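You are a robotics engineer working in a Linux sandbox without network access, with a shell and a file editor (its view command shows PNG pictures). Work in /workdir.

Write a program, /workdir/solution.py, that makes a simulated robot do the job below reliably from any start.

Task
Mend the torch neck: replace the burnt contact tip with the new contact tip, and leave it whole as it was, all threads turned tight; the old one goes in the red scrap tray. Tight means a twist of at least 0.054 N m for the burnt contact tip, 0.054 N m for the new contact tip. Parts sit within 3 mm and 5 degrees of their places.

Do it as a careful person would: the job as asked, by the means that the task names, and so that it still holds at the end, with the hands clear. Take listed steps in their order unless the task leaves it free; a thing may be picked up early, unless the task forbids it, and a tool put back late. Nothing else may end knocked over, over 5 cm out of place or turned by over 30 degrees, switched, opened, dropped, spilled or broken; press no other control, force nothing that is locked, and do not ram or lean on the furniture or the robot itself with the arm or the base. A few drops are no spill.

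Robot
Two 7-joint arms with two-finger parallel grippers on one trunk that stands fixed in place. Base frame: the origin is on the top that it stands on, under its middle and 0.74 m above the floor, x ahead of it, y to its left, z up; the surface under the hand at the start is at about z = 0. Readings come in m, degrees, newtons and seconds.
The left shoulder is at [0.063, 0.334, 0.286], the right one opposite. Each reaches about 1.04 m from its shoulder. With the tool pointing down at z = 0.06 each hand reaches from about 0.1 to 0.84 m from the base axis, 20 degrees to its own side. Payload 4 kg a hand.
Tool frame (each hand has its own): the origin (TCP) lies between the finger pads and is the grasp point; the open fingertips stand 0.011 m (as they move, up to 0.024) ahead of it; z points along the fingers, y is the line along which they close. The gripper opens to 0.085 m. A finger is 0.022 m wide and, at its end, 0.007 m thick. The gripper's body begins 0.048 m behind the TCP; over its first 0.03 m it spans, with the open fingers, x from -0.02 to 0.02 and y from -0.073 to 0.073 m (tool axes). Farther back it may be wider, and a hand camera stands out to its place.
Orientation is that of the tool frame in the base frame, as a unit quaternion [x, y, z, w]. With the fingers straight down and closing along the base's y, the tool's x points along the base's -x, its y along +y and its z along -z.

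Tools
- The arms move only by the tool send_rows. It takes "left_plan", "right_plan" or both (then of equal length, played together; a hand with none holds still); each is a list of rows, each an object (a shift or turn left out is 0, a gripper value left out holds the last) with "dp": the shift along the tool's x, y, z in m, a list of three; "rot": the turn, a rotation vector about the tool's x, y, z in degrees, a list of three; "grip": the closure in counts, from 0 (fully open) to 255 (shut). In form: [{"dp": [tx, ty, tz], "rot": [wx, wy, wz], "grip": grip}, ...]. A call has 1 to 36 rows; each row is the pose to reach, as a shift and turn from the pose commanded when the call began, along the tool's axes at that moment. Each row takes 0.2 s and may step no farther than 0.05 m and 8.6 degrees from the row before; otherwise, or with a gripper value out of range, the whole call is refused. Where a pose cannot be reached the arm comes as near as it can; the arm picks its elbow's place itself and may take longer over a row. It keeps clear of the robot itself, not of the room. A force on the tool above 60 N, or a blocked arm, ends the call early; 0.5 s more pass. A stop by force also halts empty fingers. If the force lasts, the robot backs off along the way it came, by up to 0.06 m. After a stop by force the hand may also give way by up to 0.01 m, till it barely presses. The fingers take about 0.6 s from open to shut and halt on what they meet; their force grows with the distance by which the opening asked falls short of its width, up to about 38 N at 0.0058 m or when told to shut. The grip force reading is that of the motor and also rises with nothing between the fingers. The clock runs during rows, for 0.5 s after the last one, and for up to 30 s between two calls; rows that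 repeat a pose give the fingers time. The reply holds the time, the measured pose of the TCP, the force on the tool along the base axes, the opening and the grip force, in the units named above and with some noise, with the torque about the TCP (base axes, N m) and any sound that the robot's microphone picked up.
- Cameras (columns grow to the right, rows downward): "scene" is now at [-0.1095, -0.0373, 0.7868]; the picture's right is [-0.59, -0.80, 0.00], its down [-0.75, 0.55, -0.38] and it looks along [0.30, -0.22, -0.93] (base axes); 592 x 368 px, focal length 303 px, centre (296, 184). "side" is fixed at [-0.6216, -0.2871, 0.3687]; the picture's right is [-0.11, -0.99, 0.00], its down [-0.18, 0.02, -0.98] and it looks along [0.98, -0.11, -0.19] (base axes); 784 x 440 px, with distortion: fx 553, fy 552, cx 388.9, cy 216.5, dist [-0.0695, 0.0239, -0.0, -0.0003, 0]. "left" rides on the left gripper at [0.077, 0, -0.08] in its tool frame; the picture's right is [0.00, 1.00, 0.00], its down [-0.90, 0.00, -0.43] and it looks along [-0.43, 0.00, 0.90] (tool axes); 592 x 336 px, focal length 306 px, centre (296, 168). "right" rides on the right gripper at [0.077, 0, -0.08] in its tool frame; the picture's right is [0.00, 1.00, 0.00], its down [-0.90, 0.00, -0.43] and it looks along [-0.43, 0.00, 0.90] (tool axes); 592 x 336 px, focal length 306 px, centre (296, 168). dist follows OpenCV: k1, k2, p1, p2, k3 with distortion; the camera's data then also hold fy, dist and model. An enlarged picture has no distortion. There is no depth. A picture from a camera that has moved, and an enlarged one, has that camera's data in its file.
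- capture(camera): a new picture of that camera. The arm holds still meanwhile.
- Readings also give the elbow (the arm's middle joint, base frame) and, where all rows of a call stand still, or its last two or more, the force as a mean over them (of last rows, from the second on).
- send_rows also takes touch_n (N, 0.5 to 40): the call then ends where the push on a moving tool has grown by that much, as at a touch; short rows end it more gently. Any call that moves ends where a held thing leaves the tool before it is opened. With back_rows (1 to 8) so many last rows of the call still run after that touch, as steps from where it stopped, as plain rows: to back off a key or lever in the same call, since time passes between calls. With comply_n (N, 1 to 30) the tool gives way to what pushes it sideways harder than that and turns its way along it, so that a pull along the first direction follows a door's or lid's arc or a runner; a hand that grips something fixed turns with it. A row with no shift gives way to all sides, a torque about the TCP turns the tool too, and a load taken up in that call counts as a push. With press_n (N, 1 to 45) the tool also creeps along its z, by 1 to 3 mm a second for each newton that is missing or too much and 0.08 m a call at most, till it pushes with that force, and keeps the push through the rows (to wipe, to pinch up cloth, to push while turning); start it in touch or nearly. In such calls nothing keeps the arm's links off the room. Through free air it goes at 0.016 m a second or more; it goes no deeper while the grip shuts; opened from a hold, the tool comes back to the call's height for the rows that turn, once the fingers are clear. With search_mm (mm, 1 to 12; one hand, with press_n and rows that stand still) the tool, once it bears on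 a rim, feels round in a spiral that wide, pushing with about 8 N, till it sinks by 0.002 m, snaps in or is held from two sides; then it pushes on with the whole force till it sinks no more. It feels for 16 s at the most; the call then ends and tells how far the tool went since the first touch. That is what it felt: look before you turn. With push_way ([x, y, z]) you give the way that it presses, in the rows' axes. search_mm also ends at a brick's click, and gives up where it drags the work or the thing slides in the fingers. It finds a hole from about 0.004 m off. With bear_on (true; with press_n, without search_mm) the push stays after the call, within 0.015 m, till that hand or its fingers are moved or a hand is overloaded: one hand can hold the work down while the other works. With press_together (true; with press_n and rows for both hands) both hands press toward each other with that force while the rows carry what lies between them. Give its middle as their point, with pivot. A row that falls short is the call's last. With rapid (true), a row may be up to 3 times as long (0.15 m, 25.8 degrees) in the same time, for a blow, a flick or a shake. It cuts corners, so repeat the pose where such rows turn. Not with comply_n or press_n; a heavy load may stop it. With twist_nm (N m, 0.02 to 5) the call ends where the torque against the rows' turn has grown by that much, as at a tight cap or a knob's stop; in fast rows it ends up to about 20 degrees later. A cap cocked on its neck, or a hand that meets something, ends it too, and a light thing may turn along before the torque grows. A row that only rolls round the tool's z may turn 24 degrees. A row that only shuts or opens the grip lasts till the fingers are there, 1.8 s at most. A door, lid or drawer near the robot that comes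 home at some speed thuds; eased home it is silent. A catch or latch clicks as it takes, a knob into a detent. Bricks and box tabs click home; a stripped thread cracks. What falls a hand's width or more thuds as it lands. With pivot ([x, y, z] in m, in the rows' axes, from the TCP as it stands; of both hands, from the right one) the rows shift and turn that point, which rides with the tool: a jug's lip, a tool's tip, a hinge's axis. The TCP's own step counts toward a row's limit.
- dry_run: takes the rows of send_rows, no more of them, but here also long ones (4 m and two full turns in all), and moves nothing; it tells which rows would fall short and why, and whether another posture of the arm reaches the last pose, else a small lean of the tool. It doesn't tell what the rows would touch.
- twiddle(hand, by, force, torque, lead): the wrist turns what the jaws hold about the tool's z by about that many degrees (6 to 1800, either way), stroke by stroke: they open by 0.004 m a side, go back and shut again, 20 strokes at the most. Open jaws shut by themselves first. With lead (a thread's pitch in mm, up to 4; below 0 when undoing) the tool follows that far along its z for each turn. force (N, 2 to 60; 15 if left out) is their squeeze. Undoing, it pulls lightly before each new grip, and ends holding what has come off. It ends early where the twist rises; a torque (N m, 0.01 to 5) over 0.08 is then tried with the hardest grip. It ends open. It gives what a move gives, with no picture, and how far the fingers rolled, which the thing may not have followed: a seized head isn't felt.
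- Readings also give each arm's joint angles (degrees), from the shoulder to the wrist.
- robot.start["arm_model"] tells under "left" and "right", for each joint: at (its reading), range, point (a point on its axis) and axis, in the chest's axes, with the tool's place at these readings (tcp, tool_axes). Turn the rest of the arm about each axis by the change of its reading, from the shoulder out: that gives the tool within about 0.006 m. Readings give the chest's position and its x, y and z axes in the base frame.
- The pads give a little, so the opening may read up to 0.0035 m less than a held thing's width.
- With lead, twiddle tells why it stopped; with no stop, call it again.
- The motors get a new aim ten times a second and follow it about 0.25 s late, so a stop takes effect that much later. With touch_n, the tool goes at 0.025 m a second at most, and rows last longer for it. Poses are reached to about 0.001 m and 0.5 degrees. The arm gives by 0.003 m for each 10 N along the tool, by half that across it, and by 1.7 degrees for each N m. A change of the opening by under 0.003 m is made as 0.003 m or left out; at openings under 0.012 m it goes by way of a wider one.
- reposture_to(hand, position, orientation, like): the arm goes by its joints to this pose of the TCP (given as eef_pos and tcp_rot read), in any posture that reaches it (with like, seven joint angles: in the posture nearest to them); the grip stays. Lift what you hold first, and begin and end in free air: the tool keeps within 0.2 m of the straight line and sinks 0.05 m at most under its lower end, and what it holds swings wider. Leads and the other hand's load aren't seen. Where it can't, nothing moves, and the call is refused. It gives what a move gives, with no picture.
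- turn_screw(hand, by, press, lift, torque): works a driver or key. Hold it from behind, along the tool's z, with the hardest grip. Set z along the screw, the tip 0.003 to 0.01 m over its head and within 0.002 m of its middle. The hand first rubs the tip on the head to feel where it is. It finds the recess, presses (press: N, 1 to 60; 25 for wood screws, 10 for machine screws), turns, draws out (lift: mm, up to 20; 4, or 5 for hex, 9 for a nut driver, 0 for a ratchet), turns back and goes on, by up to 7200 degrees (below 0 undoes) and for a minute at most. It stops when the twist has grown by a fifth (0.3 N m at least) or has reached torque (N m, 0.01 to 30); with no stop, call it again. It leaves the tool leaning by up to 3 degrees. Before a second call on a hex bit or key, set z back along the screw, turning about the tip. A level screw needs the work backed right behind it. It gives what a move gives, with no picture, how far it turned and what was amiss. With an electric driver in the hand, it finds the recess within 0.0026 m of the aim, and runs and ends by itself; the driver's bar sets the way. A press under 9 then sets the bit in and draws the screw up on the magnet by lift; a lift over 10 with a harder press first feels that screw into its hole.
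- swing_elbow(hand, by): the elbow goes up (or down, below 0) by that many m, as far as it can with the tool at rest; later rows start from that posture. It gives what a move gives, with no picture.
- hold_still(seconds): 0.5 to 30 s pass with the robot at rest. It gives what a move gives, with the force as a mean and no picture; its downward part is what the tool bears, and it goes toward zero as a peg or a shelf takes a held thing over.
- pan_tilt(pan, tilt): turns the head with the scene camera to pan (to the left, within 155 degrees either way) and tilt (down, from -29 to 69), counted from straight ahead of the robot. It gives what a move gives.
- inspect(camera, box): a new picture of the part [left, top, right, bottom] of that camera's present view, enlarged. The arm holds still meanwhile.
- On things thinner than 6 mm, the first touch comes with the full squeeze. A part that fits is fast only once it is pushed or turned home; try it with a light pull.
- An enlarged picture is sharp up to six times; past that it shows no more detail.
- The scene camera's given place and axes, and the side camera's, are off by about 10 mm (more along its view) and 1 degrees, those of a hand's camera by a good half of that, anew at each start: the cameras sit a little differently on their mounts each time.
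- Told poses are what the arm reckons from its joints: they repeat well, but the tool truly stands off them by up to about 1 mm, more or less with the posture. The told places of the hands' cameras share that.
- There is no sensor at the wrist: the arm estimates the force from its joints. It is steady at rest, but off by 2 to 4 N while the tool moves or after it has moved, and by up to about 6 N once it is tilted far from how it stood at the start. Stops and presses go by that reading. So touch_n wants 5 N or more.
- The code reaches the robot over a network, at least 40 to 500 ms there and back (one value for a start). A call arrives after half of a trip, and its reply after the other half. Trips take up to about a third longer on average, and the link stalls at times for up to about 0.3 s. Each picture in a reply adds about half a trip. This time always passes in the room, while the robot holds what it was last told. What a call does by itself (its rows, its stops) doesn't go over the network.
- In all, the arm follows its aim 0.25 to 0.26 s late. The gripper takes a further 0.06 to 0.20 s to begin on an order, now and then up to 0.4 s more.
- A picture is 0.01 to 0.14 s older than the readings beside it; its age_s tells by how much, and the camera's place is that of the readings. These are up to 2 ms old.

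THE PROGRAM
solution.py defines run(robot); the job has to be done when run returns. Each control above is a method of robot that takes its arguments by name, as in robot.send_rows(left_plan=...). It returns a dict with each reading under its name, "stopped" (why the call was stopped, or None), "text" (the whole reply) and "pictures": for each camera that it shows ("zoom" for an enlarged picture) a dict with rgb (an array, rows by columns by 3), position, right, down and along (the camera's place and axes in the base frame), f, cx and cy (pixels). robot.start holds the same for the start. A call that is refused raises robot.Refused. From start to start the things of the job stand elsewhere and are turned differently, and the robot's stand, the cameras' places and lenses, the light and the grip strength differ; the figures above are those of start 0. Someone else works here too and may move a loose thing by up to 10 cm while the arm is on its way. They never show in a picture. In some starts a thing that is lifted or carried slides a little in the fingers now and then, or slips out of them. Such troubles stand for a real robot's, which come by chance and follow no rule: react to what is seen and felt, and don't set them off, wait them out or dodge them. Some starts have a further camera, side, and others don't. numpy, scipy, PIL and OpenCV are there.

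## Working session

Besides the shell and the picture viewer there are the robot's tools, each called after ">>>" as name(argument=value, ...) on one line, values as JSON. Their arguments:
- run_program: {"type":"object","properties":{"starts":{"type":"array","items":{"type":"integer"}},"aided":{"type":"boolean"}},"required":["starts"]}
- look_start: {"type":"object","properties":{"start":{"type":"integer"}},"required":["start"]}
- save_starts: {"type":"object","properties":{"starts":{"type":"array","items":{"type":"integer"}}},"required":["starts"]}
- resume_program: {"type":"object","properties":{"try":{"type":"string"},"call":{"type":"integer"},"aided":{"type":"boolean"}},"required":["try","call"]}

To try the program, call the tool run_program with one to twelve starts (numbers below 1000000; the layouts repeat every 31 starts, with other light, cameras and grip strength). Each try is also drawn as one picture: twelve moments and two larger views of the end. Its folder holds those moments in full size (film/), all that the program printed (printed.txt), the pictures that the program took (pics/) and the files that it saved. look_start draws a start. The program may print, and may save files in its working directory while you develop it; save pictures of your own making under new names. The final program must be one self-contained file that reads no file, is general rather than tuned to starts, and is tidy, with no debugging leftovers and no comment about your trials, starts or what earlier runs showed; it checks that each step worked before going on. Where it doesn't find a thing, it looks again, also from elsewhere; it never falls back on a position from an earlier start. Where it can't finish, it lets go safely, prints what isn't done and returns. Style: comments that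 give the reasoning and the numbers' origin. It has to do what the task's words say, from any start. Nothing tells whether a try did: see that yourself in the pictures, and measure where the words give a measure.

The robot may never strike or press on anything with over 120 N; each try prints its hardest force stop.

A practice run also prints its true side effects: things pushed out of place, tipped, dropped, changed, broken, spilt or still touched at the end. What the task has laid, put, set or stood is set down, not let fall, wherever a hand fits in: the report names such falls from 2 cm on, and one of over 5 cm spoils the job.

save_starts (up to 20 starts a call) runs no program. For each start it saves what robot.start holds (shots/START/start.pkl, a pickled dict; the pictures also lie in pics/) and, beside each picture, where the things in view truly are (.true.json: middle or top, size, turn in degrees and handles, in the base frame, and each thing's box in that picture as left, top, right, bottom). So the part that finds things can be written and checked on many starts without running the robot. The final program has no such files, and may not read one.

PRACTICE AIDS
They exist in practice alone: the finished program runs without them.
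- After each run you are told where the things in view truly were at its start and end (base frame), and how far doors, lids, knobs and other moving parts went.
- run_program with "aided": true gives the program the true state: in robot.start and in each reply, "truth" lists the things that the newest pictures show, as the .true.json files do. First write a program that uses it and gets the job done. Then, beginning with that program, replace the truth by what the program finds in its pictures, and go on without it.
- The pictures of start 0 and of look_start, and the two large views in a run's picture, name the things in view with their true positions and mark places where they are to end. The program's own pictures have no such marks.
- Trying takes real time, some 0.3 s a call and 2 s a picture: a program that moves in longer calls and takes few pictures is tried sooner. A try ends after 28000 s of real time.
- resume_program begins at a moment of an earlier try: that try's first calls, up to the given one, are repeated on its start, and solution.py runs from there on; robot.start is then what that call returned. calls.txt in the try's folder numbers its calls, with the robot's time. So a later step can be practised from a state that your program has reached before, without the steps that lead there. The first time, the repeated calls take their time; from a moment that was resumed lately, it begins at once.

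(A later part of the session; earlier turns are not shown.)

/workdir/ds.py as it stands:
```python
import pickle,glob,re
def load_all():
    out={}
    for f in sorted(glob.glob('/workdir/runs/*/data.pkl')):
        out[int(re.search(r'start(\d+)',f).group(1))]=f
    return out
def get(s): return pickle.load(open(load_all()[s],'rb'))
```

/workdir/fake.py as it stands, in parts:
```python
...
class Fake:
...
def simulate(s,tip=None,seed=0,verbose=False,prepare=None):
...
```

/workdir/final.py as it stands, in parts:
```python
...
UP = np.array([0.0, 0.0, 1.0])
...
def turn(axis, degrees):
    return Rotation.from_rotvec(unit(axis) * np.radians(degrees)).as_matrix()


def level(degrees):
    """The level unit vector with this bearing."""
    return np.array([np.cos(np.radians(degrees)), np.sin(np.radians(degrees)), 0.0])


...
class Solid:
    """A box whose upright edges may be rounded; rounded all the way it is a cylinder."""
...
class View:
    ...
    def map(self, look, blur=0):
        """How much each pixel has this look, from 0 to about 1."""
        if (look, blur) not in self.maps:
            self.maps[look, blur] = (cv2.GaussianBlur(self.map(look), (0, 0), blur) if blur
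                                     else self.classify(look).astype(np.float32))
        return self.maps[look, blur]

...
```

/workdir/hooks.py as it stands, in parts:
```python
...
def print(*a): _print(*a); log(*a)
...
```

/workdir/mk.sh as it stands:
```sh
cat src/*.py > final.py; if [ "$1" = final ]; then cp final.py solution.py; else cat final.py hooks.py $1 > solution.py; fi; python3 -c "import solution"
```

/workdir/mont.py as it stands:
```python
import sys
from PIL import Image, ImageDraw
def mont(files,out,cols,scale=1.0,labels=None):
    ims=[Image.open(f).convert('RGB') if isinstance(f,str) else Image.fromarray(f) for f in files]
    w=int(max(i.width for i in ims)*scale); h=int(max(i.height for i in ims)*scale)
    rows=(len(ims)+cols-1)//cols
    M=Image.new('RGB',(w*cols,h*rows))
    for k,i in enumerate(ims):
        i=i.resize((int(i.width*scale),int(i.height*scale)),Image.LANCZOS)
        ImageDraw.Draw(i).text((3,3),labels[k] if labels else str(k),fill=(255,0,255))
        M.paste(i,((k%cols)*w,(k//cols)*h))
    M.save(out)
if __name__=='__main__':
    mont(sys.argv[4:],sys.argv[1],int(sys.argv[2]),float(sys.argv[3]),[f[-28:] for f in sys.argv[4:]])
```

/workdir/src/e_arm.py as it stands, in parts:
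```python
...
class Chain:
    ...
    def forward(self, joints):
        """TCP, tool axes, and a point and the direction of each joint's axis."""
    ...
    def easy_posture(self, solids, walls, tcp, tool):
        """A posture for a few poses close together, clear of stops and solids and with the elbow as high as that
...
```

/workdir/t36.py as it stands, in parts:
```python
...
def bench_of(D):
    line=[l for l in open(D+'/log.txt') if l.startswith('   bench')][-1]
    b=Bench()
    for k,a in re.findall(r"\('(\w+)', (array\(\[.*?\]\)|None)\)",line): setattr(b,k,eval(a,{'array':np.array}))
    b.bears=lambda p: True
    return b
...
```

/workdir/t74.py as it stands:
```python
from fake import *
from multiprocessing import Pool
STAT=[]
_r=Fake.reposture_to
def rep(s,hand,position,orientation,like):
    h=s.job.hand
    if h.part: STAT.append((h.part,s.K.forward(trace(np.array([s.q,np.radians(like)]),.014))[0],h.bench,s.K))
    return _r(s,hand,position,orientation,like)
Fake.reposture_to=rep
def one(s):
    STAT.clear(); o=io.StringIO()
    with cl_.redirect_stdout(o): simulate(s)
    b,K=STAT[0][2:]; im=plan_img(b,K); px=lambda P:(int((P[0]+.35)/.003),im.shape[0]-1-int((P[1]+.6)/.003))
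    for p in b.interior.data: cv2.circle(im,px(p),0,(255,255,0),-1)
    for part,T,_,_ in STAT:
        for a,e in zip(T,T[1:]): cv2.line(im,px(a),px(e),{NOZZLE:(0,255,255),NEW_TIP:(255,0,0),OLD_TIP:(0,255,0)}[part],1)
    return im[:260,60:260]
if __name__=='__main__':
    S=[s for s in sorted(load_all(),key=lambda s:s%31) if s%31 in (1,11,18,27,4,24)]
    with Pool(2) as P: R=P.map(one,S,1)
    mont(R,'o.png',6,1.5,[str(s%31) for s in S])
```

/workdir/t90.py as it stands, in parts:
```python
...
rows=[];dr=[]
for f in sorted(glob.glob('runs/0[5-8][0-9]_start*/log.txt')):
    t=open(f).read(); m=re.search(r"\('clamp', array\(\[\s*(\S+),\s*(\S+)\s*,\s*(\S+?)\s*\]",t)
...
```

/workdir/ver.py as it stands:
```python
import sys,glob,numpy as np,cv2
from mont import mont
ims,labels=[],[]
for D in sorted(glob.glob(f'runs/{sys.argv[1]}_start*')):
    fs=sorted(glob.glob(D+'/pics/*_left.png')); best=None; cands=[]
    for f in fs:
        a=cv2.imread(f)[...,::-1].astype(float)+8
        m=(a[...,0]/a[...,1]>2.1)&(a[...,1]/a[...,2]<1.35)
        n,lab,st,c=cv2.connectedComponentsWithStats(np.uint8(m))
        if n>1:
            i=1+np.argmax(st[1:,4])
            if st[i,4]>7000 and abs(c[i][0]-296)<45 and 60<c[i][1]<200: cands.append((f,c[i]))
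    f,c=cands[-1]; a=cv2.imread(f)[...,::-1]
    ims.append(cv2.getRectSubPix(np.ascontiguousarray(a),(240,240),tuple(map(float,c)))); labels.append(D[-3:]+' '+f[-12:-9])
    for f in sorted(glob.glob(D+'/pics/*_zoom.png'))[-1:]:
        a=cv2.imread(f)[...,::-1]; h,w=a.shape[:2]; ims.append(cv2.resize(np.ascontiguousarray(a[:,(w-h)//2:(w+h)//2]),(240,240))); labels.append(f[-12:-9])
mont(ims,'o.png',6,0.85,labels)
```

```bash
cd /workdir && head -5 t3.py && sh mk.sh final && (python3 fake.py even > f0.txt 2>&1 & python3 fake.py odd > f1.txt 2>&1; wait); for i in 0 1; do diff <(sed -E 's/ [0-9]+s gofail/ gofail/' f${i}_old.txt) <(sed -E 's/ [0-9]+s gofail/ gofail/' f$i.txt); done; grep -c OK f0.txt f1.txt; awk 'length>120' solution.py | wc -l; cat t50.py t73.py t74.py | cut -c1-220 | head -60
```

```text
from dev import *
def hviews(d,idx,err=None):
    tint=bench_tint(d['log'][4]['cam']); out=[]
    for i in idx:
        e=d['log'][i]; v=View(e['cam'],tint); v.position=e['p']+v.axes@CAMERA_AXES.T@CAMERA_PLACE
f0.txt:15
f1.txt:15
0
from fake import *
from multiprocessing import Pool
LAY={s%31:s for s in load_all()}
PART={'tip':NEW_TIP,'noz':NOZZLE}[sys.argv[1]]
def named(b,K):
    out={'pole':POLE[:1],'arm':b.robot[5:7]+K.column}
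    for n,shape,pose in (('clamp',CLAMP,b.clamp),('leaf',LEAFLET,b.leaflet),('holder',HOLDER,b.holder),('tray',TRAY,b.tray)):
        if pose is not None: out[n]=[q.placed(pose) for q in shape]
    return out
def sample(L,k):
    s=LAY[L]; K,b=bench_of(s); rng=np.random.default_rng(L*1000+k); N=named(b,K)
    N['pole']=[Solid.rod([0,0,0],[0,0,.09],.05)]; N['tray']=[Solid.spanning(-.06,.06,-.045,.045,-.01,.026).placed(b.tray)]
    S=sum(N.values(),[])
    while True:
        c=(tips[s][0]+rng.random()*(b.clamp-tips[s][0])+rng.normal(0,.03,3) if PART is NEW_TIP else b.clamp+rng.normal(0,.05,3))*[1,1,0]
        if min(q.distance(c+.003*UP) for q in S)<.012+PART.width/2: continue
        # roll from c along an arc until something is met
        h=rng.uniform(0,360); way=rng.choice([-1,1]); length=rng.exponential(.06 if PART is NEW_TIP else .12); bend=rng.normal(0,600 if PART is NEW_TIP else 100)
        def gap(c,h):
            pose=PART.lying(c,h); P=np.vstack([q.skin(.003) for q in PART.solids_at(pose)]); return {n:min(q.distance(P).min() for q in Q) for n,Q in N.items()},pose
        g,pose=gap(c,h)
        if min(g.values())<0: continue
        for _ in range(int(length/.002)):
            c2,h2=c+.002*way*level(h+90),h+bend*.002
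            g2,p2=gap(c2,h2)
            if min(g2.values())<0: break
            c,h,g,pose=c2,h2,g2,p2
        if b.bears(c): return s,pose,g
def one(a):
    L,k=a; s,pose,g=sample(L,k); near=[n for n in sorted(g,key=g.get) if g[n]<.012]
    if not near: return (L,k,'open',True,'')
    out=io.StringIO(); ok=[]
    def prepare(job,true):
        b=job.bench; b.parts.pop(OLD_TIP); true[PART]=pose
        if PART is NEW_TIP:
            b.parts[NEW_TIP]=tips[s]; spots=job.nozzle_spots(); b.parts.pop(NEW_TIP)
            b.parts[NOZZLE]=true[NOZZLE]=NOZZLE.standing([p for p in spots if np.linalg.norm(p-pose[0])>.045][0])
        else: b.parts.pop(NOZZLE); b.parts[NEW_TIP]=NEW_TIP.standing(b.clamp,TIP_SEAT)
        job.hand.go(b.clamp*[1,1,0]+.25*UP,pointing_down(bearing(b.clamp-job.hand.chain.shoulder)+90))
        def step(): b.forget(PART); job.pick_up(PART); ok.append(1)
        return [step]
    with cl_.redirect_stdout(out): simulate(s,prepare=prepare)
    return (L,k,'+'.join(near),bool(ok),out.getvalue()[:150],pose)
if __name__=='__main__':
    jobs=[(L,k) for k in range(int(sys.argv[2])) for L in sorted(LAY)] if sys.argv[2].isdigit() else [r[:2] for r in pickle.load(open(f'mc_{sys.argv[1]}.pkl','rb')) if not r[3]]
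    with Pool(2) as p: R=p.map(one,jobs,chunksize=2)
    if sys.argv[2].isdigit(): pickle.dump(R,open(f'mc_{sys.argv[1]}.pkl','wb'))
    import collections as co
    C=co.Counter(r[2] for r in R); F=co.Counter(r[2] for r in R if not r[3])
    print(len(R),'fail',sum(F.values()),{k:f'{F[k]}/{v}' for k,v in C.most_common()})
    print([(r[0],r[1],r[2]) for r in R if not r[3]][:40])
from fake import *
import fake
from multiprocessing import Pool
STAT=[]
_r=Fake.reposture_to
def rep(s,hand,position,orientation,like):
    h=s.job.hand
    if h.part:
        T=s.K.forward(trace(np.array([s.q,np.radians(like)]),.014))[0]; STAT.append(np.c_[h.bench.interior.query(T[:,:2])[0],T[:,2]])
```

```bash
cd /workdir && head -8 dev.py && cat > t91.py <<'E'
from fake import *
import fake
from multiprocessing import Pool
LAY={s%31:s for s in load_all()}
K,b=bench_of(LAY[718935%31]); n=level(45)
tcp=np.array([[.2141,.1348,.052]]); tool=Rotation.from_quat([.24,.879,.11,-.397]).as_matrix()[None]
for w in (.41,.428,.44,.45,.47):
    wall=[Solid(n*(w+.5),[.5,2,2],turn(UP,45))]
    r=[K.easy_posture(wall,x,tcp,tool) for x in ([],wall)]
    print(w,[None if q is None else np.degrees(q).round().tolist() for q in r])
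def one(a):
    L,w=a; top=[0]; out=io.StringIO(); rep=Fake.reply
    def reply(s,*x,**k):
        if s.legs: top[0]=max(top[0],s.K.forward(s.q)[2][0,3]@n)
        return rep(s,*x,**k)
    Fake.reply=reply; bo=fake.bench_of
    def bench(s):
        K,b=bo(s); b.wall=[Solid(n*(w+.5),[.5,2,2],turn(UP,45))]; return K,b
    fake.bench_of=bench
    with cl_.redirect_stdout(out): simulate(LAY[L])
    Fake.reply=rep; fake.bench_of=bo
    return f'wall {w} elbow {top[0]:.3f} '+out.getvalue().strip()[:170]
with Pool(2) as p:
    for r in p.map(one,[(L,w) for L in (14,15,17,29,7,16) for w in (.39,.41,.435)],chunksize=1): print(r)
E
python3 t91.py
```

```text
import glob,sys,pickle,time
for _f in sorted(glob.glob('/workdir/src/*.py')): exec(compile(open(_f).read(),_f,'exec'))
from ds import *
from mont import mont
np.set_printoptions(precision=3,suppress=True,linewidth=200)
def draw(view,groups,crop=None,z=1):
    im=cv2.resize(np.uint8(view.rgb),None,fx=z,fy=z,interpolation=cv2.INTER_CUBIC)
    for look,spots,*_ in outline_samples(view,groups):
0.41 [[61.0, 56.0, 30.0, 102.0, -25.0, 81.0, -164.0], [61.0, 56.0, 30.0, 102.0, -25.0, 81.0, -164.0]]
0.428 [[32.0, 54.0, -15.0, 101.0, 1.0, 73.0, 164.0], [61.0, 56.0, 30.0, 102.0, -25.0, 81.0, -164.0]]
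0.44 [[32.0, 54.0, -15.0, 101.0, 1.0, 73.0, 164.0], [61.0, 56.0, 30.0, 102.0, -25.0, 81.0, -164.0]]
0.45 [[32.0, 54.0, -15.0, 101.0, 1.0, 73.0, 164.0], [61.0, 56.0, 30.0, 102.0, -25.0, 81.0, -164.0]]
0.47 [[32.0, 54.0, -15.0, 101.0, 1.0, 73.0, 164.0], [32.0, 54.0, -15.0, 101.0, 1.0, 73.0, 164.0]]
wall 0.39 elbow 0.301 14 OK  54s gofail 5 legs 57 112s [-120, 120] 130 noz0 @0.23,-0.31 bur0 new90 @0.28,0.09,h-165,t-0 new90 @-0.15,-0.13,h0,t30 new50 noz0
wall 0.41 elbow 0.308 14 OK  74s gofail 11 legs 57 106s [-120, 120] 130 noz0 @0.23,-0.31 bur0 new90 @0.18,0.15,h-30,t10 new50 @0.06,0.18,h-15,t-0 new50 noz0
wall 0.435 elbow 0.289 14 OK  62s gofail 9 legs 50 99s [-120, 120] 130 noz0 @0.23,-0.31 bur0 new90 @0.14,0.20,h-30,t-0 new50 noz0
wall 0.39 elbow 0.294 15 OK  44s gofail 4 legs 46 123s [-120, 120] 130 noz0 @0.24,0.10 bur0 new90 @-0.10,-0.14,h15,t10 new54 noz0
wall 0.41 elbow 0.285 15 OK  45s gofail 4 legs 46 137s [-120, 120] 130 noz0 @0.27,0.08 bur0 new90 @-0.10,-0.14,h15,t10 new54 noz0
wall 0.435 elbow 0.311 15 OK  42s gofail 4 legs 46 128s [-120, 120] 130 noz0 @0.27,0.08 bur0 new90 @0.11,0.17,h-15,t-0 new50 noz0
wall 0.39 elbow 0.259 17 OK  20s gofail 0 legs 41 63s [-120, 120] 130 noz0 @0.21,-0.32 bur0 new90 @0.13,-0.19,h-15,t-0 new54 noz0
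wall 0.41 elbow 0.259 17 OK  20s gofail 0 legs 41 63s [-120, 120] 130 noz0 @0.21,-0.32 bur0 new90 @0.13,-0.19,h-15,t-0 new54 noz0
wall 0.435 elbow 0.259 17 OK  21s gofail 0 legs 41 63s [-120, 120] 130 noz0 @0.21,-0.32 bur0 new90 @0.13,-0.19,h-15,t-0 new54 noz0
wall 0.39 elbow 0.215 29 OK  17s gofail 0 legs 51 72s [-120, 120] 130 noz0 @0.14,-0.17 bur0 new90 @0.22,-0.32,h90,t10 new54 noz0
wall 0.41 elbow 0.265 29 OK  17s gofail 0 legs 51 72s [-120, 120] 130 noz0 @0.14,-0.17 bur0 new90 @0.22,-0.32,h90,t10 new54 noz0
wall 0.435 elbow 0.265 29 OK  18s gofail 0 legs 51 72s [-120, 120] 130 noz0 @0.14,-0.17 bur0 new90 @0.22,-0.32,h90,t10 new54 noz0
wall 0.39 elbow 0.218 7 OK  19s gofail 0 legs 43 73s [-120, 120] 130 noz0 @0.14,-0.18 bur0 new109 @0.24,-0.32,h105,t10 new50 noz0
wall 0.41 elbow 0.218 7 OK  18s gofail 0 legs 43 73s [-120, 120] 130 noz0 @0.14,-0.18 bur0 new109 @0.24,-0.32,h105,t10 new50 noz0
wall 0.435 elbow 0.218 7 OK  19s gofail 0 legs 43 73s [-120, 120] 130 noz0 @0.14,-0.18 bur0 new109 @0.24,-0.32,h105,t10 new50 noz0
wall 0.39 elbow 0.210 16 OK  24s gofail 2 legs 42 90s [-120, 120] 130 noz0 @0.12,-0.02 bur0 new96 @0.11,-0.13,h-15,t-0 new54 noz0
wall 0.41 elbow 0.210 16 OK  25s gofail 2 legs 42 90s [-120, 120] 130 noz0 @0.12,-0.02 bur0 new96 @0.11,-0.13,h-15,t-0 new54 noz0
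wall 0.435 elbow 0.210 16 OK  24s gofail 2 legs 42 90s [-120, 120] 130 noz0 @0.12,-0.02 bur0 new96 @0.11,-0.13,h-15,t-0 new54 noz0
```

```bash
cd /workdir && sh mk.sh && python3 ver.py 081
```

```text
(no output)
```

View /workdir/o.png

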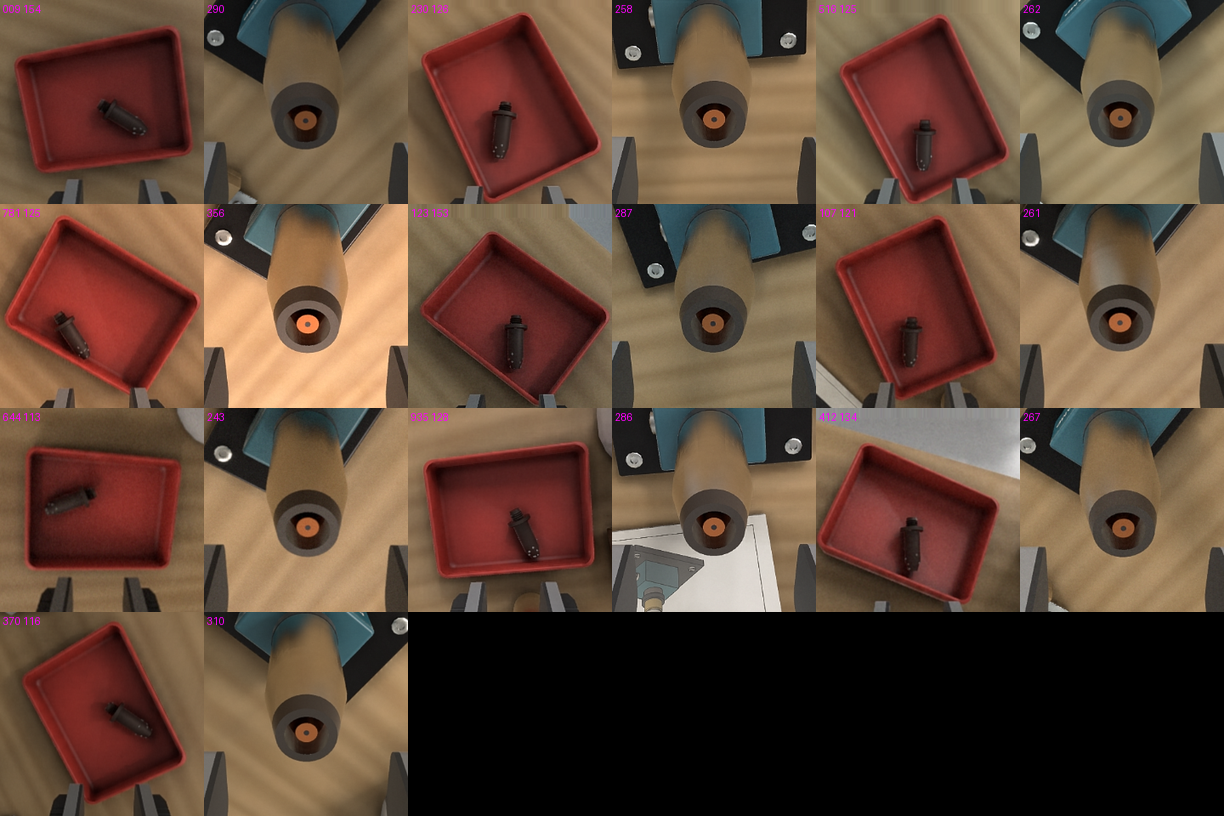

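>>> run_program(starts=[718935,324,355,386,417,325,356,387], aided=true)

```text
start 718935: the program ran to its end; ended at 694 s after 258 calls; force stops 0; side effects: none; picture: runs/086_start718935/film.png
truly, at the start (base frame, m): new contact tip middle [0.052, -0.108, 0.008], turned -165.0 degrees; torch nozzle middle [0.025, -0.18, 0.103], turned -45.0 degrees; scrap top [0.181, -0.388, 0.004], turned -53.0 degrees; leaflet middle [0.278, -0.175, 0.133], turned -43.0 degrees; red scrap tray middle [0.181, -0.388, 0.013], turned -53.0 degrees
truly, at the end (base frame, m): new contact tip middle [0.025, -0.18, 0.119], turned -41.0 degrees; torch nozzle middle [0.025, -0.18, 0.103], turned -45.0 degrees; leaflet middle [0.278, -0.175, 0.133], turned -43.0 degrees; red scrap tray middle [0.181, -0.388, 0.013], turned -53.0 degrees
Setback: the scrap tray isn't where it was
The torch neck is mended.
END 694.1 s 252 calls 6 refused; cpu 43 | wall 0.428 spots 2041 leaf [-1.  0.] 0.3 tray [ -6. -20.] holder [-1. -1.] turn it has come off its th laid laid neck [ 0.2  1.3 -0. ] rise new 3.4 turn the twist at the wrist rise new 0.5 rise noz -0.3

start 324: the program ran to its end; ended at 609 s after 228 calls; force stops 0; side effects: none; picture: runs/086_start324/film.png
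truly, at the start (base frame, m): new contact tip middle [0.052, -0.108, 0.008], turned -165.0 degrees; torch nozzle middle [0.025, -0.18, 0.103], turned -45.0 degrees; scrap top [0.181, -0.388, 0.004], turned -53.0 degrees; leaflet middle [0.278, -0.175, 0.133], turned -43.0 degrees; red scrap tray middle [0.181, -0.388, 0.013], turned -53.0 degrees
truly, at the end (base frame, m): new contact tip middle [0.025, -0.18, 0.119], turned 137.0 degrees; torch nozzle middle [0.025, -0.18, 0.103], turned -45.0 degrees; scrap top [0.181, -0.388, 0.004], turned -53.0 degrees; leaflet middle [0.278, -0.175, 0.133], turned -43.0 degrees; red scrap tray middle [0.181, -0.388, 0.013], turned -53.0 degrees
![94] left hand out of reach, approached as far as the arm can: row 1 (row 1: the arm would meet the robot's body; short by 0.01 m and 0.0 degrees
The torch neck is mended.
END 608.8 s 228 calls 0 refused; cpu 42 | wall 0.422 spots 2288 leaf [-0.  2.] 0.4 tray [  9. -12.] holder [-0. -0.] turn it has come off its th laid neck [-0.  -0.1  0. ] rise new 4.8 turn the twist at the wrist rise new 0.2 rise noz 0.0

start 355: the program ran to its end; ended at 669 s after 226 calls; force stops 0; side effects: none; picture: runs/086_start355/film.png
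truly, at the start (base frame, m): new contact tip middle [0.052, -0.108, 0.008], turned -165.0 degrees; torch nozzle middle [0.025, -0.18, 0.103], turned -45.0 degrees; scrap top [0.181, -0.388, 0.004], turned -53.0 degrees; leaflet middle [0.278, -0.175, 0.133], turned -43.0 degrees; red scrap tray middle [0.181, -0.388, 0.013], turned -53.0 degrees
truly, at the end (base frame, m): new contact tip middle [0.025, -0.18, 0.119], turned 118.0 degrees; torch nozzle middle [0.025, -0.18, 0.103], turned -36.0 degrees; scrap top [0.181, -0.388, 0.004], turned -53.0 degrees; leaflet middle [0.278, -0.175, 0.133], turned -43.0 degrees; red scrap tray middle [0.181, -0.388, 0.013], turned -53.0 degrees
![92] left hand out of reach, approached as far as the arm can: row 1 (row 1: the arm would meet the robot's body; short by 0.009 m and 0.0 degree
The torch neck is mended.
END 668.9 s 226 calls 0 refused; cpu 62 | wall 0.415 spots 2203 leaf [-2.  2.] 0.3 tray [ 5. -7.] holder [-1. -0.] turn it has come off its th laid neck [ 0.1  0.5 -0. ] rise new 4.8 turn the twist at the wrist rise new 0.4 rise noz -0.2

start 386: the program ran to its end; ended at 582 s after 235 calls; force stops 0; side effects: none; picture: runs/086_start386/film.png
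truly, at the start (base frame, m): new contact tip middle [0.052, -0.108, 0.008], turned -165.0 degrees; torch nozzle middle [0.025, -0.18, 0.103], turned -45.0 degrees; scrap top [0.181, -0.388, 0.004], turned -53.0 degrees; leaflet middle [0.278, -0.175, 0.133], turned -43.0 degrees; red scrap tray middle [0.181, -0.388, 0.013], turned -53.0 degrees
truly, at the end (base frame, m): new contact tip middle [0.025, -0.18, 0.119], turned 115.0 degrees; torch nozzle middle [0.025, -0.18, 0.103], turned -44.0 degrees; leaflet middle [0.278, -0.175, 0.133], turned -43.0 degrees; red scrap tray middle [0.181, -0.389, 0.013], turned -54.0 degrees
The torch neck is mended.
END 581.9 s 235 calls 0 refused; cpu 41 | wall 0.394 spots 2356 leaf [-1.  1.] 0.2 tray [-2.  2.] holder [-1. -0.] turn it has come off its th laid neck [ 0.1  0.4 -0. ] rise new 4.8 turn the twist at the wrist rise new 0.7 rise noz 0.3

start 417: the program ran to its end; ended at 643 s after 232 calls; force stops 0; side effects: none; picture: runs/086_start417/film.png
truly, at the start (base frame, m): new contact tip middle [0.052, -0.108, 0.008], turned -165.0 degrees; torch nozzle middle [0.025, -0.18, 0.103], turned -45.0 degrees; scrap top [0.181, -0.388, 0.004], turned -53.0 degrees; leaflet middle [0.278, -0.175, 0.133], turned -43.0 degrees
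truly, at the end (base frame, m): new contact tip middle [0.025, -0.18, 0.119], turned 98.0 degrees; torch nozzle middle [0.025, -0.18, 0.103], turned -44.0 degrees; leaflet middle [0.278, -0.175, 0.133], turned -43.0 degrees; red scrap tray middle [0.181, -0.388, 0.013], turned -54.0 degrees
Setback: the scrap tray isn't where it was
![167] the left tool went since the first touch: [0.0005, 0.0004, -0.0018]
The torch neck is mended.
END 642.9 s 232 calls 0 refused; cpu 41 | wall 0.409 spots 1990 leaf [-2. -1.] -0.3 tray [ -8. -22.] holder [-1. -3.] turn it has come off its th laid neck [ 0.2  1.1 -0. ] rise new 4.1 turn the twist at the wrist rise new 1.1 rise noz 0.3

start 325: the program ran to its end; ended at 580 s after 226 calls; force stops 0; side effects: none; picture: runs/086_start325/film.png
truly, at the start (base frame, m): new contact tip middle [0.063, -0.107, 0.008], turned -127.0 degrees; torch nozzle middle [0.025, -0.18, 0.103], turned -45.0 degrees; scrap top [0.241, -0.402, 0.004], turned -67.0 degrees; leaflet middle [0.287, -0.179, 0.133], turned -46.0 degrees; red scrap tray middle [0.241, -0.402, 0.013], turned -67.0 degrees
truly, at the end (base frame, m): new contact tip middle [0.025, -0.18, 0.119], turned -10.0 degrees; torch nozzle middle [0.025, -0.181, 0.103], turned -44.0 degrees; scrap top [0.241, -0.403, 0.004], turned -67.0 degrees; leaflet middle [0.287, -0.179, 0.133], turned -46.0 degrees; red scrap tray middle [0.241, -0.403, 0.013], turned -67.0 degrees
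The torch neck is mended.
END 580.1 s 226 calls 0 refused; cpu 33 | wall 0.415 spots 2031 leaf [0. 3.] -0.1 tray [ 7. -8.] holder [-1.  1.] turn it has come off its th laid neck [ 0.   0.1 -0. ] rise new 5.4 turn the twist at the wrist rise new 1.2 rise noz 0.9

start 356: the program ran to its end; ended at 704 s after 291 calls; force stops 0; side effects: none; picture: runs/086_start356/film.png
truly, at the start (base frame, m): new contact tip middle [0.063, -0.107, 0.008], turned -127.0 degrees; torch nozzle middle [0.025, -0.18, 0.103], turned -45.0 degrees; scrap top [0.241, -0.402, 0.004], turned -67.0 degrees; leaflet middle [0.287, -0.179, 0.133], turned -46.0 degrees; red scrap tray middle [0.241, -0.402, 0.013], turned -67.0 degrees
truly, at the end (base frame, m): new contact tip middle [0.025, -0.18, 0.119], turned -10.0 degrees; torch nozzle middle [0.025, -0.18, 0.103], turned -75.0 degrees; scrap top [0.241, -0.402, 0.004], turned -67.0 degrees; leaflet middle [0.287, -0.179, 0.133], turned -46.0 degrees; red scrap tray middle [0.241, -0.402, 0.013], turned -67.0 degrees
![118] stopped (left hand): the held thing left the tool; the commanded pose is now the measured one
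Setback: the new contact tip slipped out of the fingers
The torch neck is mended.
END 704.4 s 291 calls 0 refused; cpu 66 | wall 0.409 spots 2075 leaf [-2.  1.] -0.8 tray [ 2. -9.] holder [-1. -1.] turn it has come off its th laid laid neck [ 0.  -0.1  0. ] rise new 4.6 turn the twist at the wrist rise new 0.8 rise noz 0.5

start 387: the program ran to its end; ended at 570 s after 224 calls; force stops 0; side effects: none; picture: runs/086_start387/film.png
truly, at the start (base frame, m): new contact tip middle [0.063, -0.107, 0.008], turned -127.0 degrees; torch nozzle middle [0.025, -0.18, 0.103], turned -45.0 degrees; scrap top [0.241, -0.402, 0.004], turned -67.0 degrees; red scrap tray middle [0.241, -0.402, 0.013], turned -67.0 degrees; leaflet middle [0.287, -0.179, 0.133], turned -46.0 degrees
truly, at the end (base frame, m): new contact tip middle [0.025, -0.18, 0.119], turned -8.0 degrees; torch nozzle middle [0.025, -0.18, 0.103], turned -45.0 degrees; scrap top [0.241, -0.402, 0.004], turned -67.0 degrees; leaflet middle [0.287, -0.179, 0.133], turned -46.0 degrees; red scrap tray middle [0.241, -0.402, 0.013], turned -67.0 degrees
The torch neck is mended.
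END 570.0 s 224 calls 0 refused; cpu 38 | wall 0.400 spots 2168 leaf [-1.  2.] -0.3 tray [ 2. -2.] holder [-2. -1.] turn it has come off its th laid neck [-0.   0.1 -0. ] rise new 4.9 turn the twist at the wrist rise new 0.9 rise noz -0.1
```

```bash
cd /workdir && sed -e "s#runs/0\[5-8\]\[0-9\]_start#runs/086_start#" t90.py > t92.py && python3 t92.py | cut -c1-140 | head -9; grep -l -i "leant\|blocked" runs/086_*/log.txt; sh mk.sh final && cp solution.py final_087.py && awk 'length>120' solution.py | wc -l && diff final_075.py solution.py
```

```text
7
(np.float64(0.318), True, '086_start718935', '135', 'repos', [30, 20, -4, 129, -12, 47, 126], False)
(np.float64(0.308), True, '086_start324', '124', 'repos', [84, -6, -5, 118, 12, 75, 44], False)
(np.float64(0.299), True, '086_start417', '134', 'send_', [40, 30, -4, 119, 3, 39, 89], False)
(np.float64(0.298), True, '086_start386', '134', 'send_', [40, 29, -1, 120, -4, 39, 97], False)
(np.float64(0.297), True, '086_start356', '149', 'repos', [59, -9, -2, 128, -11, 79, -33], False)
(np.float64(0.292), True, '086_start355', '127', 'send_', [42, 31, -3, 124, 6, 33, 85], False)
(np.float64(0.277), True, '086_start387', '148', 'repos', [80, 1, 16, 132, -18, 58, -158], False)
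drift 20
0
853c853
<     def easy_posture(self, solids, tcp, tool):
---
>     def easy_posture(self, solids, walls, tcp, tool):
855c855,858
<         allows. It is given for the first of them; None if there is none."""
---
>         allows. It is given for the first of them; None if there is none.
> 
>         In rows the robot picks the elbow's place itself, heedless of the room. So the elbow, 60 mm in radius, keeps
>         35 mm more from a wall: what 7 degrees of swivel make of its 0.3 m from the line to the wrist."""
858,859c861,863
<             points = self.forward(joints)[2]
<             if slack.min() > JOINT_MARGIN and self.links_clearance(solids, points[:, 3], points[:, 5]).min() > 0.005:
---
>             elbow, wrist = self.forward(joints)[2][:, [3, 5]].transpose(1, 0, 2)
>             if (slack.min() > JOINT_MARGIN and self.links_clearance(solids, elbow, wrist).min() > 0.005
>                     and all(wall.distance(elbow).min() > 0.095 for wall in walls)):
1234c1238
<         if chain.easy_posture(solids, *hold.at(pose[0], rolled)) is not None:
---
>         if chain.easy_posture(solids, bench.wall, *hold.at(pose[0], rolled)) is not None:
1400c1404
<         goal = self.chain.easy_posture(solids, np.array([tcp, then]), np.array([tool, tool]))
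---
>         goal = self.chain.easy_posture(solids, self.bench.wall, np.array([tcp, then]), np.array([tool, tool]))
```

>>> run_program(starts=[448,449,1201,5302,18403,36504,77605,160706,420807,610908,801009,990110])

```text
start 448: the program ran to its end; ended at 715 s after 258 calls; force stops 0; side effects: none; picture: runs/087_start448/film.png
truly, at the start (base frame, m): new contact tip middle [0.052, -0.108, 0.008], turned -165.0 degrees; torch nozzle middle [0.025, -0.18, 0.103], turned -45.0 degrees; scrap top [0.181, -0.388, 0.004], turned -53.0 degrees; leaflet middle [0.278, -0.175, 0.133], turned -43.0 degrees; red scrap tray middle [0.181, -0.388, 0.013], turned -53.0 degrees
truly, at the end (base frame, m): new contact tip middle [0.025, -0.18, 0.119], turned 115.0 degrees; torch nozzle middle [0.025, -0.18, 0.103], turned -49.0 degrees; leaflet middle [0.278, -0.175, 0.133], turned -43.0 degrees; red scrap tray middle [0.181, -0.389, 0.013], turned -53.0 degrees
The torch neck is mended.

start 449: the program ran to its end; ended at 719 s after 248 calls; force stops 0; side effects: none; picture: runs/087_start449/film.png
truly, at the start (base frame, m): new contact tip middle [0.063, -0.107, 0.008], turned -127.0 degrees; torch nozzle middle [0.025, -0.18, 0.103], turned -45.0 degrees; scrap top [0.241, -0.402, 0.004], turned -67.0 degrees; leaflet middle [0.287, -0.179, 0.133], turned -46.0 degrees; red scrap tray middle [0.241, -0.402, 0.013], turned -67.0 degrees
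truly, at the end (base frame, m): new contact tip middle [0.025, -0.18, 0.119], turned -42.0 degrees; torch nozzle middle [0.025, -0.18, 0.103], turned 80.0 degrees; leaflet middle [0.287, -0.179, 0.133], turned -46.0 degrees; red scrap tray middle [0.241, -0.403, 0.013], turned -67.0 degrees
Setback: the nozzle slipped out of the fingers
Setback: the new contact tip slipped out of the fingers
The torch neck is mended.

start 1201: the program ran to its end; ended at 665 s after 277 calls; force stops 0; side effects: none; picture: runs/087_start1201/film.png
truly, at the start (base frame, m): new contact tip middle [0.031, -0.105, 0.011], turned 3.0 degrees; torch nozzle middle [0.025, -0.18, 0.103], turned -45.0 degrees; scrap top [0.28, -0.445, 0.004], turned -24.0 degrees; leaflet middle [0.275, -0.028, 0.133], turned -48.0 degrees; red scrap tray middle [0.28, -0.445, 0.013], turned -24.0 degrees
truly, at the end (base frame, m): gas diffuser middle [0.025, -0.18, 0.091], turned -45.0 degrees; new contact tip middle [0.025, -0.18, 0.119], turned 56.0 degrees; torch nozzle middle [0.025, -0.18, 0.103], turned -35.0 degrees; burnt contact tip middle [0.284, -0.426, 0.012], turned -3.0 degrees; scrap top [0.28, -0.445, 0.004], turned -24.0 degrees; leaflet middle [0.275, -0.028, 0.133], turned -48.0 degrees; red scrap tray middle [0.28, -0.445, 0.013], turned -24.0 degrees
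Setback: the new contact tip slipped out of the fingers
Setback: the new contact tip slipped out of the fingers
The torch neck is mended.

start 5302: the program ran to its end; ended at 582 s after 209 calls; force stops 0; side effects: none; picture: runs/087_start5302/film.png
truly, at the start (base frame, m): new contact tip middle [0.017, -0.12, 0.008], turned -90.0 degrees; torch nozzle middle [0.11, -0.155, 0.103], turned 90.0 degrees; scrap top [0.018, 0.151, 0.004], turned 108.0 degrees
truly, at the end (base frame, m): new contact tip middle [0.11, -0.155, 0.119], turned -65.0 degrees; torch nozzle middle [0.11, -0.155, 0.103], turned 94.0 degrees; clamp bar middle [0.04, -0.61, 0.007], turned 88.0 degrees; star knob middle [0.04, -0.535, 0.016], turned 90.0 degrees; leaflet middle [-0.194, -0.117, 0.133], turned 100.0 degrees; red scrap tray middle [0.018, 0.151, 0.013], turned 108.0 degrees
The torch neck is mended.

start 18403: the program ran to its end; ended at 624 s after 217 calls; force stops 0; side effects: none; picture: runs/087_start18403/film.png
truly, at the start (base frame, m): new contact tip middle [0.059, -0.223, 0.017], turned -58.0 degrees; torch nozzle middle [0.025, -0.18, 0.103], turned -45.0 degrees; scrap top [0.227, -0.389, 0.004], turned -64.0 degrees; leaflet middle [0.386, -0.068, 0.133], turned -24.0 degrees; red scrap tray middle [0.227, -0.389, 0.013], turned -64.0 degrees
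truly, at the end (base frame, m): new contact tip middle [0.025, -0.18, 0.119], turned -8.0 degrees; torch nozzle middle [0.025, -0.18, 0.103], turned -51.0 degrees; burnt contact tip middle [0.231, -0.366, 0.012], turned -9.0 degrees; scrap top [0.227, -0.389, 0.004], turned -64.0 degrees; red scrap tray middle [0.227, -0.389, 0.013], turned -64.0 degrees; leaflet middle [0.386, -0.068, 0.133], turned -24.0 degrees
The torch neck is mended.

start 36504: the program ran to its end; ended at 666 s after 234 calls; force stops 0; side effects: none; picture: runs/087_start36504/film.png
truly, at the start (base frame, m): new contact tip middle [0.022, -0.088, 0.008], turned -34.0 degrees; torch nozzle middle [0.025, -0.18, 0.103], turned -45.0 degrees; scrap top [0.267, -0.413, 0.004], turned -35.0 degrees; leaflet middle [0.298, -0.111, 0.133], turned -42.0 degrees; red scrap tray middle [0.267, -0.413, 0.013], turned -35.0 degrees
truly, at the end (base frame, m): gas diffuser middle [0.025, -0.18, 0.091], turned -45.0 degrees; new contact tip middle [0.025, -0.18, 0.119], turned 32.0 degrees; torch nozzle middle [0.025, -0.18, 0.103], turned -44.0 degrees; leaflet middle [0.298, -0.111, 0.133], turned -42.0 degrees; red scrap tray middle [0.267, -0.414, 0.013], turned -35.0 degrees
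The torch neck is mended.

start 77605: the program ran to its end; ended at 1082 s after 645 calls; force stops 0; side effects: tn nozzle on the floor; picture: runs/087_start77605/film.png
truly, at the start (base frame, m): new contact tip middle [0.122, -0.023, 0.009], turned 145.0 degrees; torch nozzle middle [0.11, -0.155, 0.103], turned 90.0 degrees; scrap top [0.105, 0.153, 0.004], turned 111.0 degrees
truly, at the end (base frame, m): new contact tip middle [0.122, -0.023, 0.009], turned 145.0 degrees; torch nozzle middle [0.264, -0.324, -0.725], turned 138.0 degrees; burnt contact tip middle [0.11, -0.155, 0.119], turned 90.0 degrees; scrap top [0.105, 0.153, 0.004], turned 111.0 degrees; red scrap tray middle [0.105, 0.153, 0.013], turned 111.0 degrees; clamp bar middle [0.04, -0.61, 0.007], turned 88.0 degrees; star knob middle [0.04, -0.535, 0.016], turned 90.0 degrees; leaflet middle [-0.224, 0.101, 0.133], turned 98.0 degrees
Setback: something lies where the nozzle was to go
Setback: the nozzle slipped out of the fingers
Setback: didn't find the nozzle
Setback: didn't find the nozzle
Setback: didn't find the nozzle
Setback: didn't find the nozzle
Not done: take off the nozzle; put the burnt tip in the scrap tray; screw the new tip in tight; put the nozzle back on

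start 160706: the program ran to its end; ended at 665 s after 235 calls; force stops 0; side effects: none; picture: runs/087_start160706/film.png
truly, at the start (base frame, m): new contact tip middle [0.075, -0.241, 0.008], turned -145.0 degrees; torch nozzle middle [0.025, -0.18, 0.103], turned -45.0 degrees; scrap top [0.311, -0.32, 0.004], turned -45.0 degrees; leaflet middle [0.32, 0.0, 0.133], turned -29.0 degrees
truly, at the end (base frame, m): gas diffuser middle [0.025, -0.18, 0.091], turned -45.0 degrees; new contact tip middle [0.025, -0.18, 0.119], turned 94.0 degrees; torch nozzle middle [0.025, -0.18, 0.103], turned -35.0 degrees; scrap top [0.312, -0.322, 0.004], turned -45.0 degrees; leaflet middle [0.32, 0.0, 0.133], turned -29.0 degrees; red scrap tray middle [0.312, -0.322, 0.013], turned -45.0 degrees
The torch neck is mended.

start 420807: the program ran to its end; ended at 575 s after 221 calls; force stops 0; side effects: none; picture: runs/087_start420807/film.png
truly, at the start (base frame, m): new contact tip middle [0.02, -0.085, 0.008], turned 150.0 degrees; torch nozzle middle [0.025, -0.18, 0.103], turned -45.0 degrees; scrap top [0.2, -0.368, 0.004], turned -55.0 degrees; leaflet middle [0.367, -0.168, 0.133], turned -60.0 degrees; red scrap tray middle [0.2, -0.368, 0.013], turned -55.0 degrees
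truly, at the end (base frame, m): gas diffuser middle [0.025, -0.18, 0.091], turned -45.0 degrees; new contact tip middle [0.025, -0.18, 0.119], turned -29.0 degrees; torch nozzle middle [0.025, -0.18, 0.103], turned -45.0 degrees; red scrap tray middle [0.201, -0.369, 0.013], turned -55.0 degrees; leaflet middle [0.367, -0.168, 0.133], turned -60.0 degrees
The torch neck is mended.

start 610908: the program ran to its end; ended at 626 s after 228 calls; force stops 0; side effects: none; picture: runs/087_start610908/film.png
truly, at the start (base frame, m): new contact tip middle [0.087, -0.097, 0.008], turned -11.0 degrees; torch nozzle middle [0.11, -0.205, 0.103], turned 90.0 degrees; scrap top [0.089, 0.133, 0.004], turned 56.0 degrees
truly, at the end (base frame, m): gas diffuser middle [0.11, -0.205, 0.091], turned 90.0 degrees; new contact tip middle [0.11, -0.205, 0.119], turned -52.0 degrees; torch nozzle middle [0.11, -0.205, 0.103], turned 90.0 degrees; clamp bar middle [0.04, -0.66, 0.007], turned 88.0 degrees; star knob middle [0.04, -0.585, 0.016], turned 90.0 degrees; red scrap tray middle [0.089, 0.133, 0.013], turned 56.0 degrees; leaflet middle [-0.225, 0.027, 0.133], turned 76.0 degrees
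The torch neck is mended.

start 801009: the program ran to its end; ended at 608 s after 251 calls; force stops 0; side effects: none; picture: runs/087_start801009/film.png
truly, at the start (base frame, m): new contact tip middle [0.113, -0.144, 0.008], turned -159.0 degrees; torch nozzle middle [0.025, -0.18, 0.103], turned -45.0 degrees; scrap top [0.205, -0.433, 0.004], turned -39.0 degrees; leaflet middle [0.355, -0.051, 0.133], turned -28.0 degrees; red scrap tray middle [0.205, -0.433, 0.013], turned -39.0 degrees
truly, at the end (base frame, m): new contact tip middle [0.025, -0.18, 0.119], turned 52.0 degrees; torch nozzle middle [0.025, -0.18, 0.103], turned -44.0 degrees; scrap top [0.205, -0.433, 0.004], turned -39.0 degrees; leaflet middle [0.355, -0.051, 0.133], turned -28.0 degrees; red scrap tray middle [0.205, -0.433, 0.013], turned -39.0 degrees
The torch neck is mended.

start 990110: the program ran to its end; ended at 528 s after 206 calls; force stops 0; side effects: none; picture: runs/087_start990110/film.png
truly, at the start (base frame, m): new contact tip middle [0.017, -0.12, 0.008], turned -90.0 degrees; torch nozzle middle [0.11, -0.155, 0.103], turned 90.0 degrees; scrap top [0.018, 0.151, 0.004], turned 108.0 degrees
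truly, at the end (base frame, m): new contact tip middle [0.11, -0.155, 0.119], turned -19.0 degrees; torch nozzle middle [0.11, -0.155, 0.103], turned 90.0 degrees; scrap top [0.018, 0.151, 0.004], turned 108.0 degrees; clamp bar middle [0.04, -0.61, 0.007], turned 88.0 degrees; star knob middle [0.04, -0.535, 0.016], turned 90.0 degrees; leaflet middle [-0.194, -0.117, 0.133], turned 100.0 degrees; red scrap tray middle [0.018, 0.151, 0.013], turned 108.0 degrees
The torch neck is mended.
```

```bash
cd /workdir && D=runs/087_start77605; head -75 $D/calls.txt | tail -48 | awk '{printf "%s:%s:%s ", $1,$2,substr($4,1,4)} END{print ""}'; ls $D/pics | grep png | head -32 | tr '\n' ' '; python3 mont.py o.png 3 0.7 $(ls $D/pics/*.png | grep -v "^$D/pics/000" | sed -n 9,20p); grep -n "def is_bare" -A14 src/i_scout.py
```

```text
28:49.3:hold 29:49.5:capt 30:50.9:hold 31:51.1:insp 32:59.1:send 33:60.5:repo 34:62.2:repo 35:63.1:repo 36:63.3:dry_ 37:64.8:send 38:71.5:send 39:73.1:send 40:74.5:send 41:76.7:send 42:77.9:repo 43:79.4:repo 44:81.1:repo 45:81.3:dry_ 46:82.5:hold 47:82.7:capt 48:84.1:hold 49:92.8:repo 50:94.4:repo 51:95.6:hold 52:96.8:hold 53:98.3:send 54:99.6:send 55:100.9:repo 56:102.2:hold 57:102.3:insp 58:107.0:repo 59:114.2:repo 60:115.7:repo 61:116.9:hold 62:117.1:capt 63:118.7:hold 64:118.9:insp 65:122.0:repo 66:125.3:repo 67:128.4:repo 68:129.7:hold 69:129.9:capt 70:131.3:hold 71:131.5:insp 72:134.2:pan_ 73:134.4:capt 74:134.8:insp 75:142.2:repo 
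000_left.png 000_right.png 000_scene.png 000_side.png 004_scene.png 005_zoom.png 007_scene.png 009_scene.png 014_left.png 016_zoom.png 020_left.png 022_zoom.png 026_left.png 028_zoom.png 035_left.png 037_zoom.png 058_left.png 070_zoom.png 077_left.png 079_zoom.png 086_left.png 088_zoom.png 090_scene.png 091_zoom.png 100_left.png 104_left.png 109_left.png 115_left.png 117_zoom.png 121_left.png 123_zoom.png 126_left.png 245:    def is_bare(self, spot):
246-        """Whether the hand's camera sees nothing but wood round this spot. Shadows' edges spoil a few points."""
247-        points = spot + np.vstack([ring(radius, 0.004, n=16) for radius in (0.007, 0.014, 0.021)])
248-        votes, _ = self.hand.overview().votes('wood', points, 1)
249-        return np.mean(votes < -0.3) < 0.12
250-
251-    def measure_hold(self):
252-        """Where the held tip really sits in the fingers. Its shank mirrors them, so a fit may be weak though it
253-        is right; only a clearly better one elsewhere shows that the tip has slid or swung."""
254-        hand = self.hand
255-        middle, axis = hand.part_pose()
256-        view = hand.close_up(middle, 0.032)
257-        pose, support = fit_part([view], hand.part, (middle, axis), 0.002, 4)
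258-        if support < 0.65:
259-            guesses = [(middle + slid * way, turn(hand.tool[:, 1], swung) @ axis)
```

View /workdir/o.png

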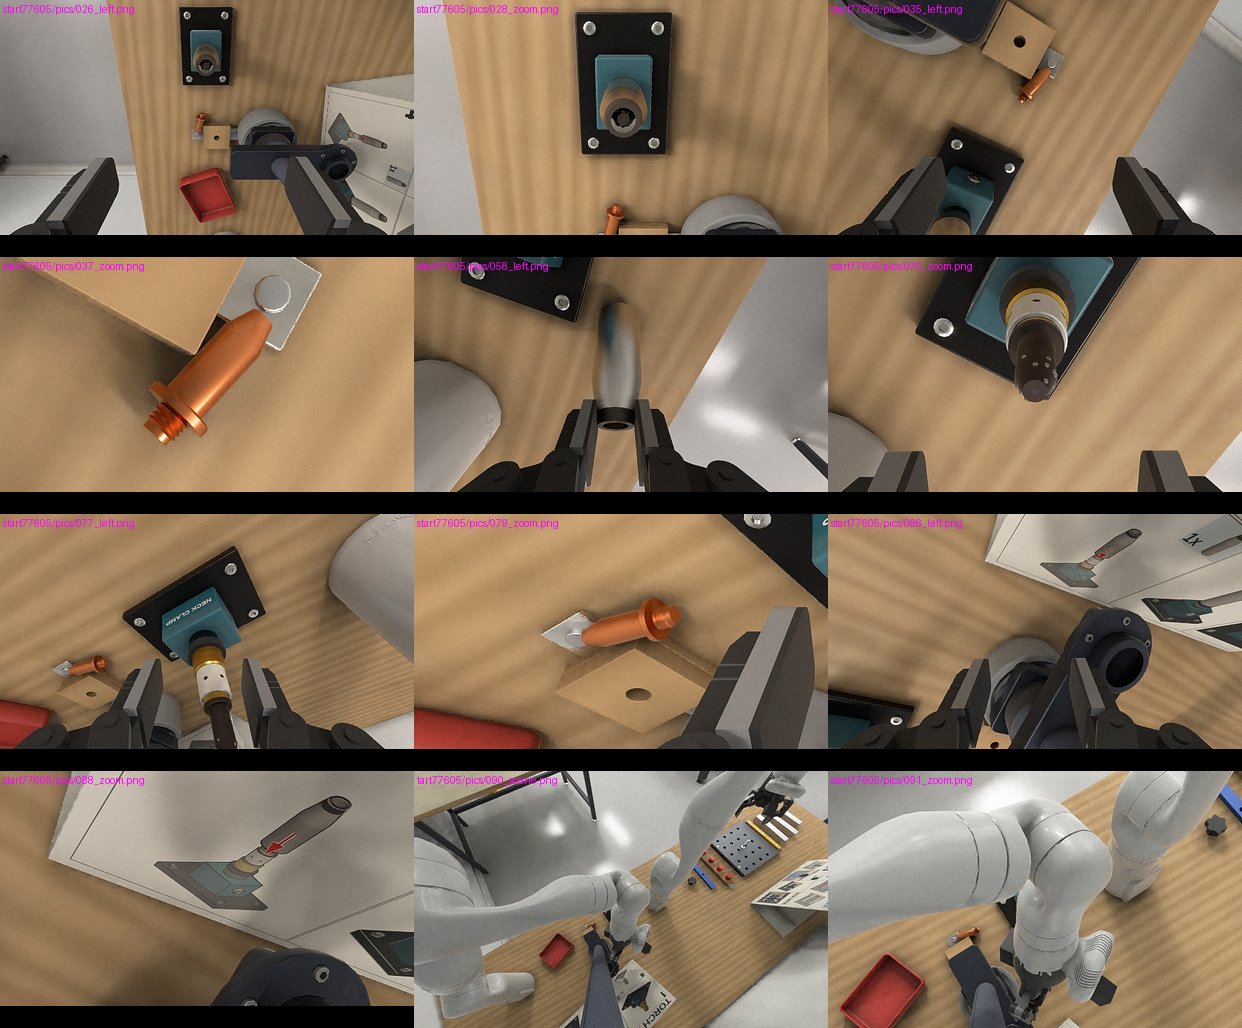

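```bash
cd /workdir && cat > solution.py <<'E'
def run(robot):
    print('\n'.join(l for l in robot.start['text'].split('\n') if not l.startswith(('right', 'chest', 'head', 'left_joint', 'left_elbow', 'left_moment', 'left_tcp'))))
    r = robot.capture(camera='left')
    print([(t['name'], t.get('centre'), t.get('tilt')) for t in r['truth'] if 'nozzle' in t['name']])
E
```

```text
(no output)
```

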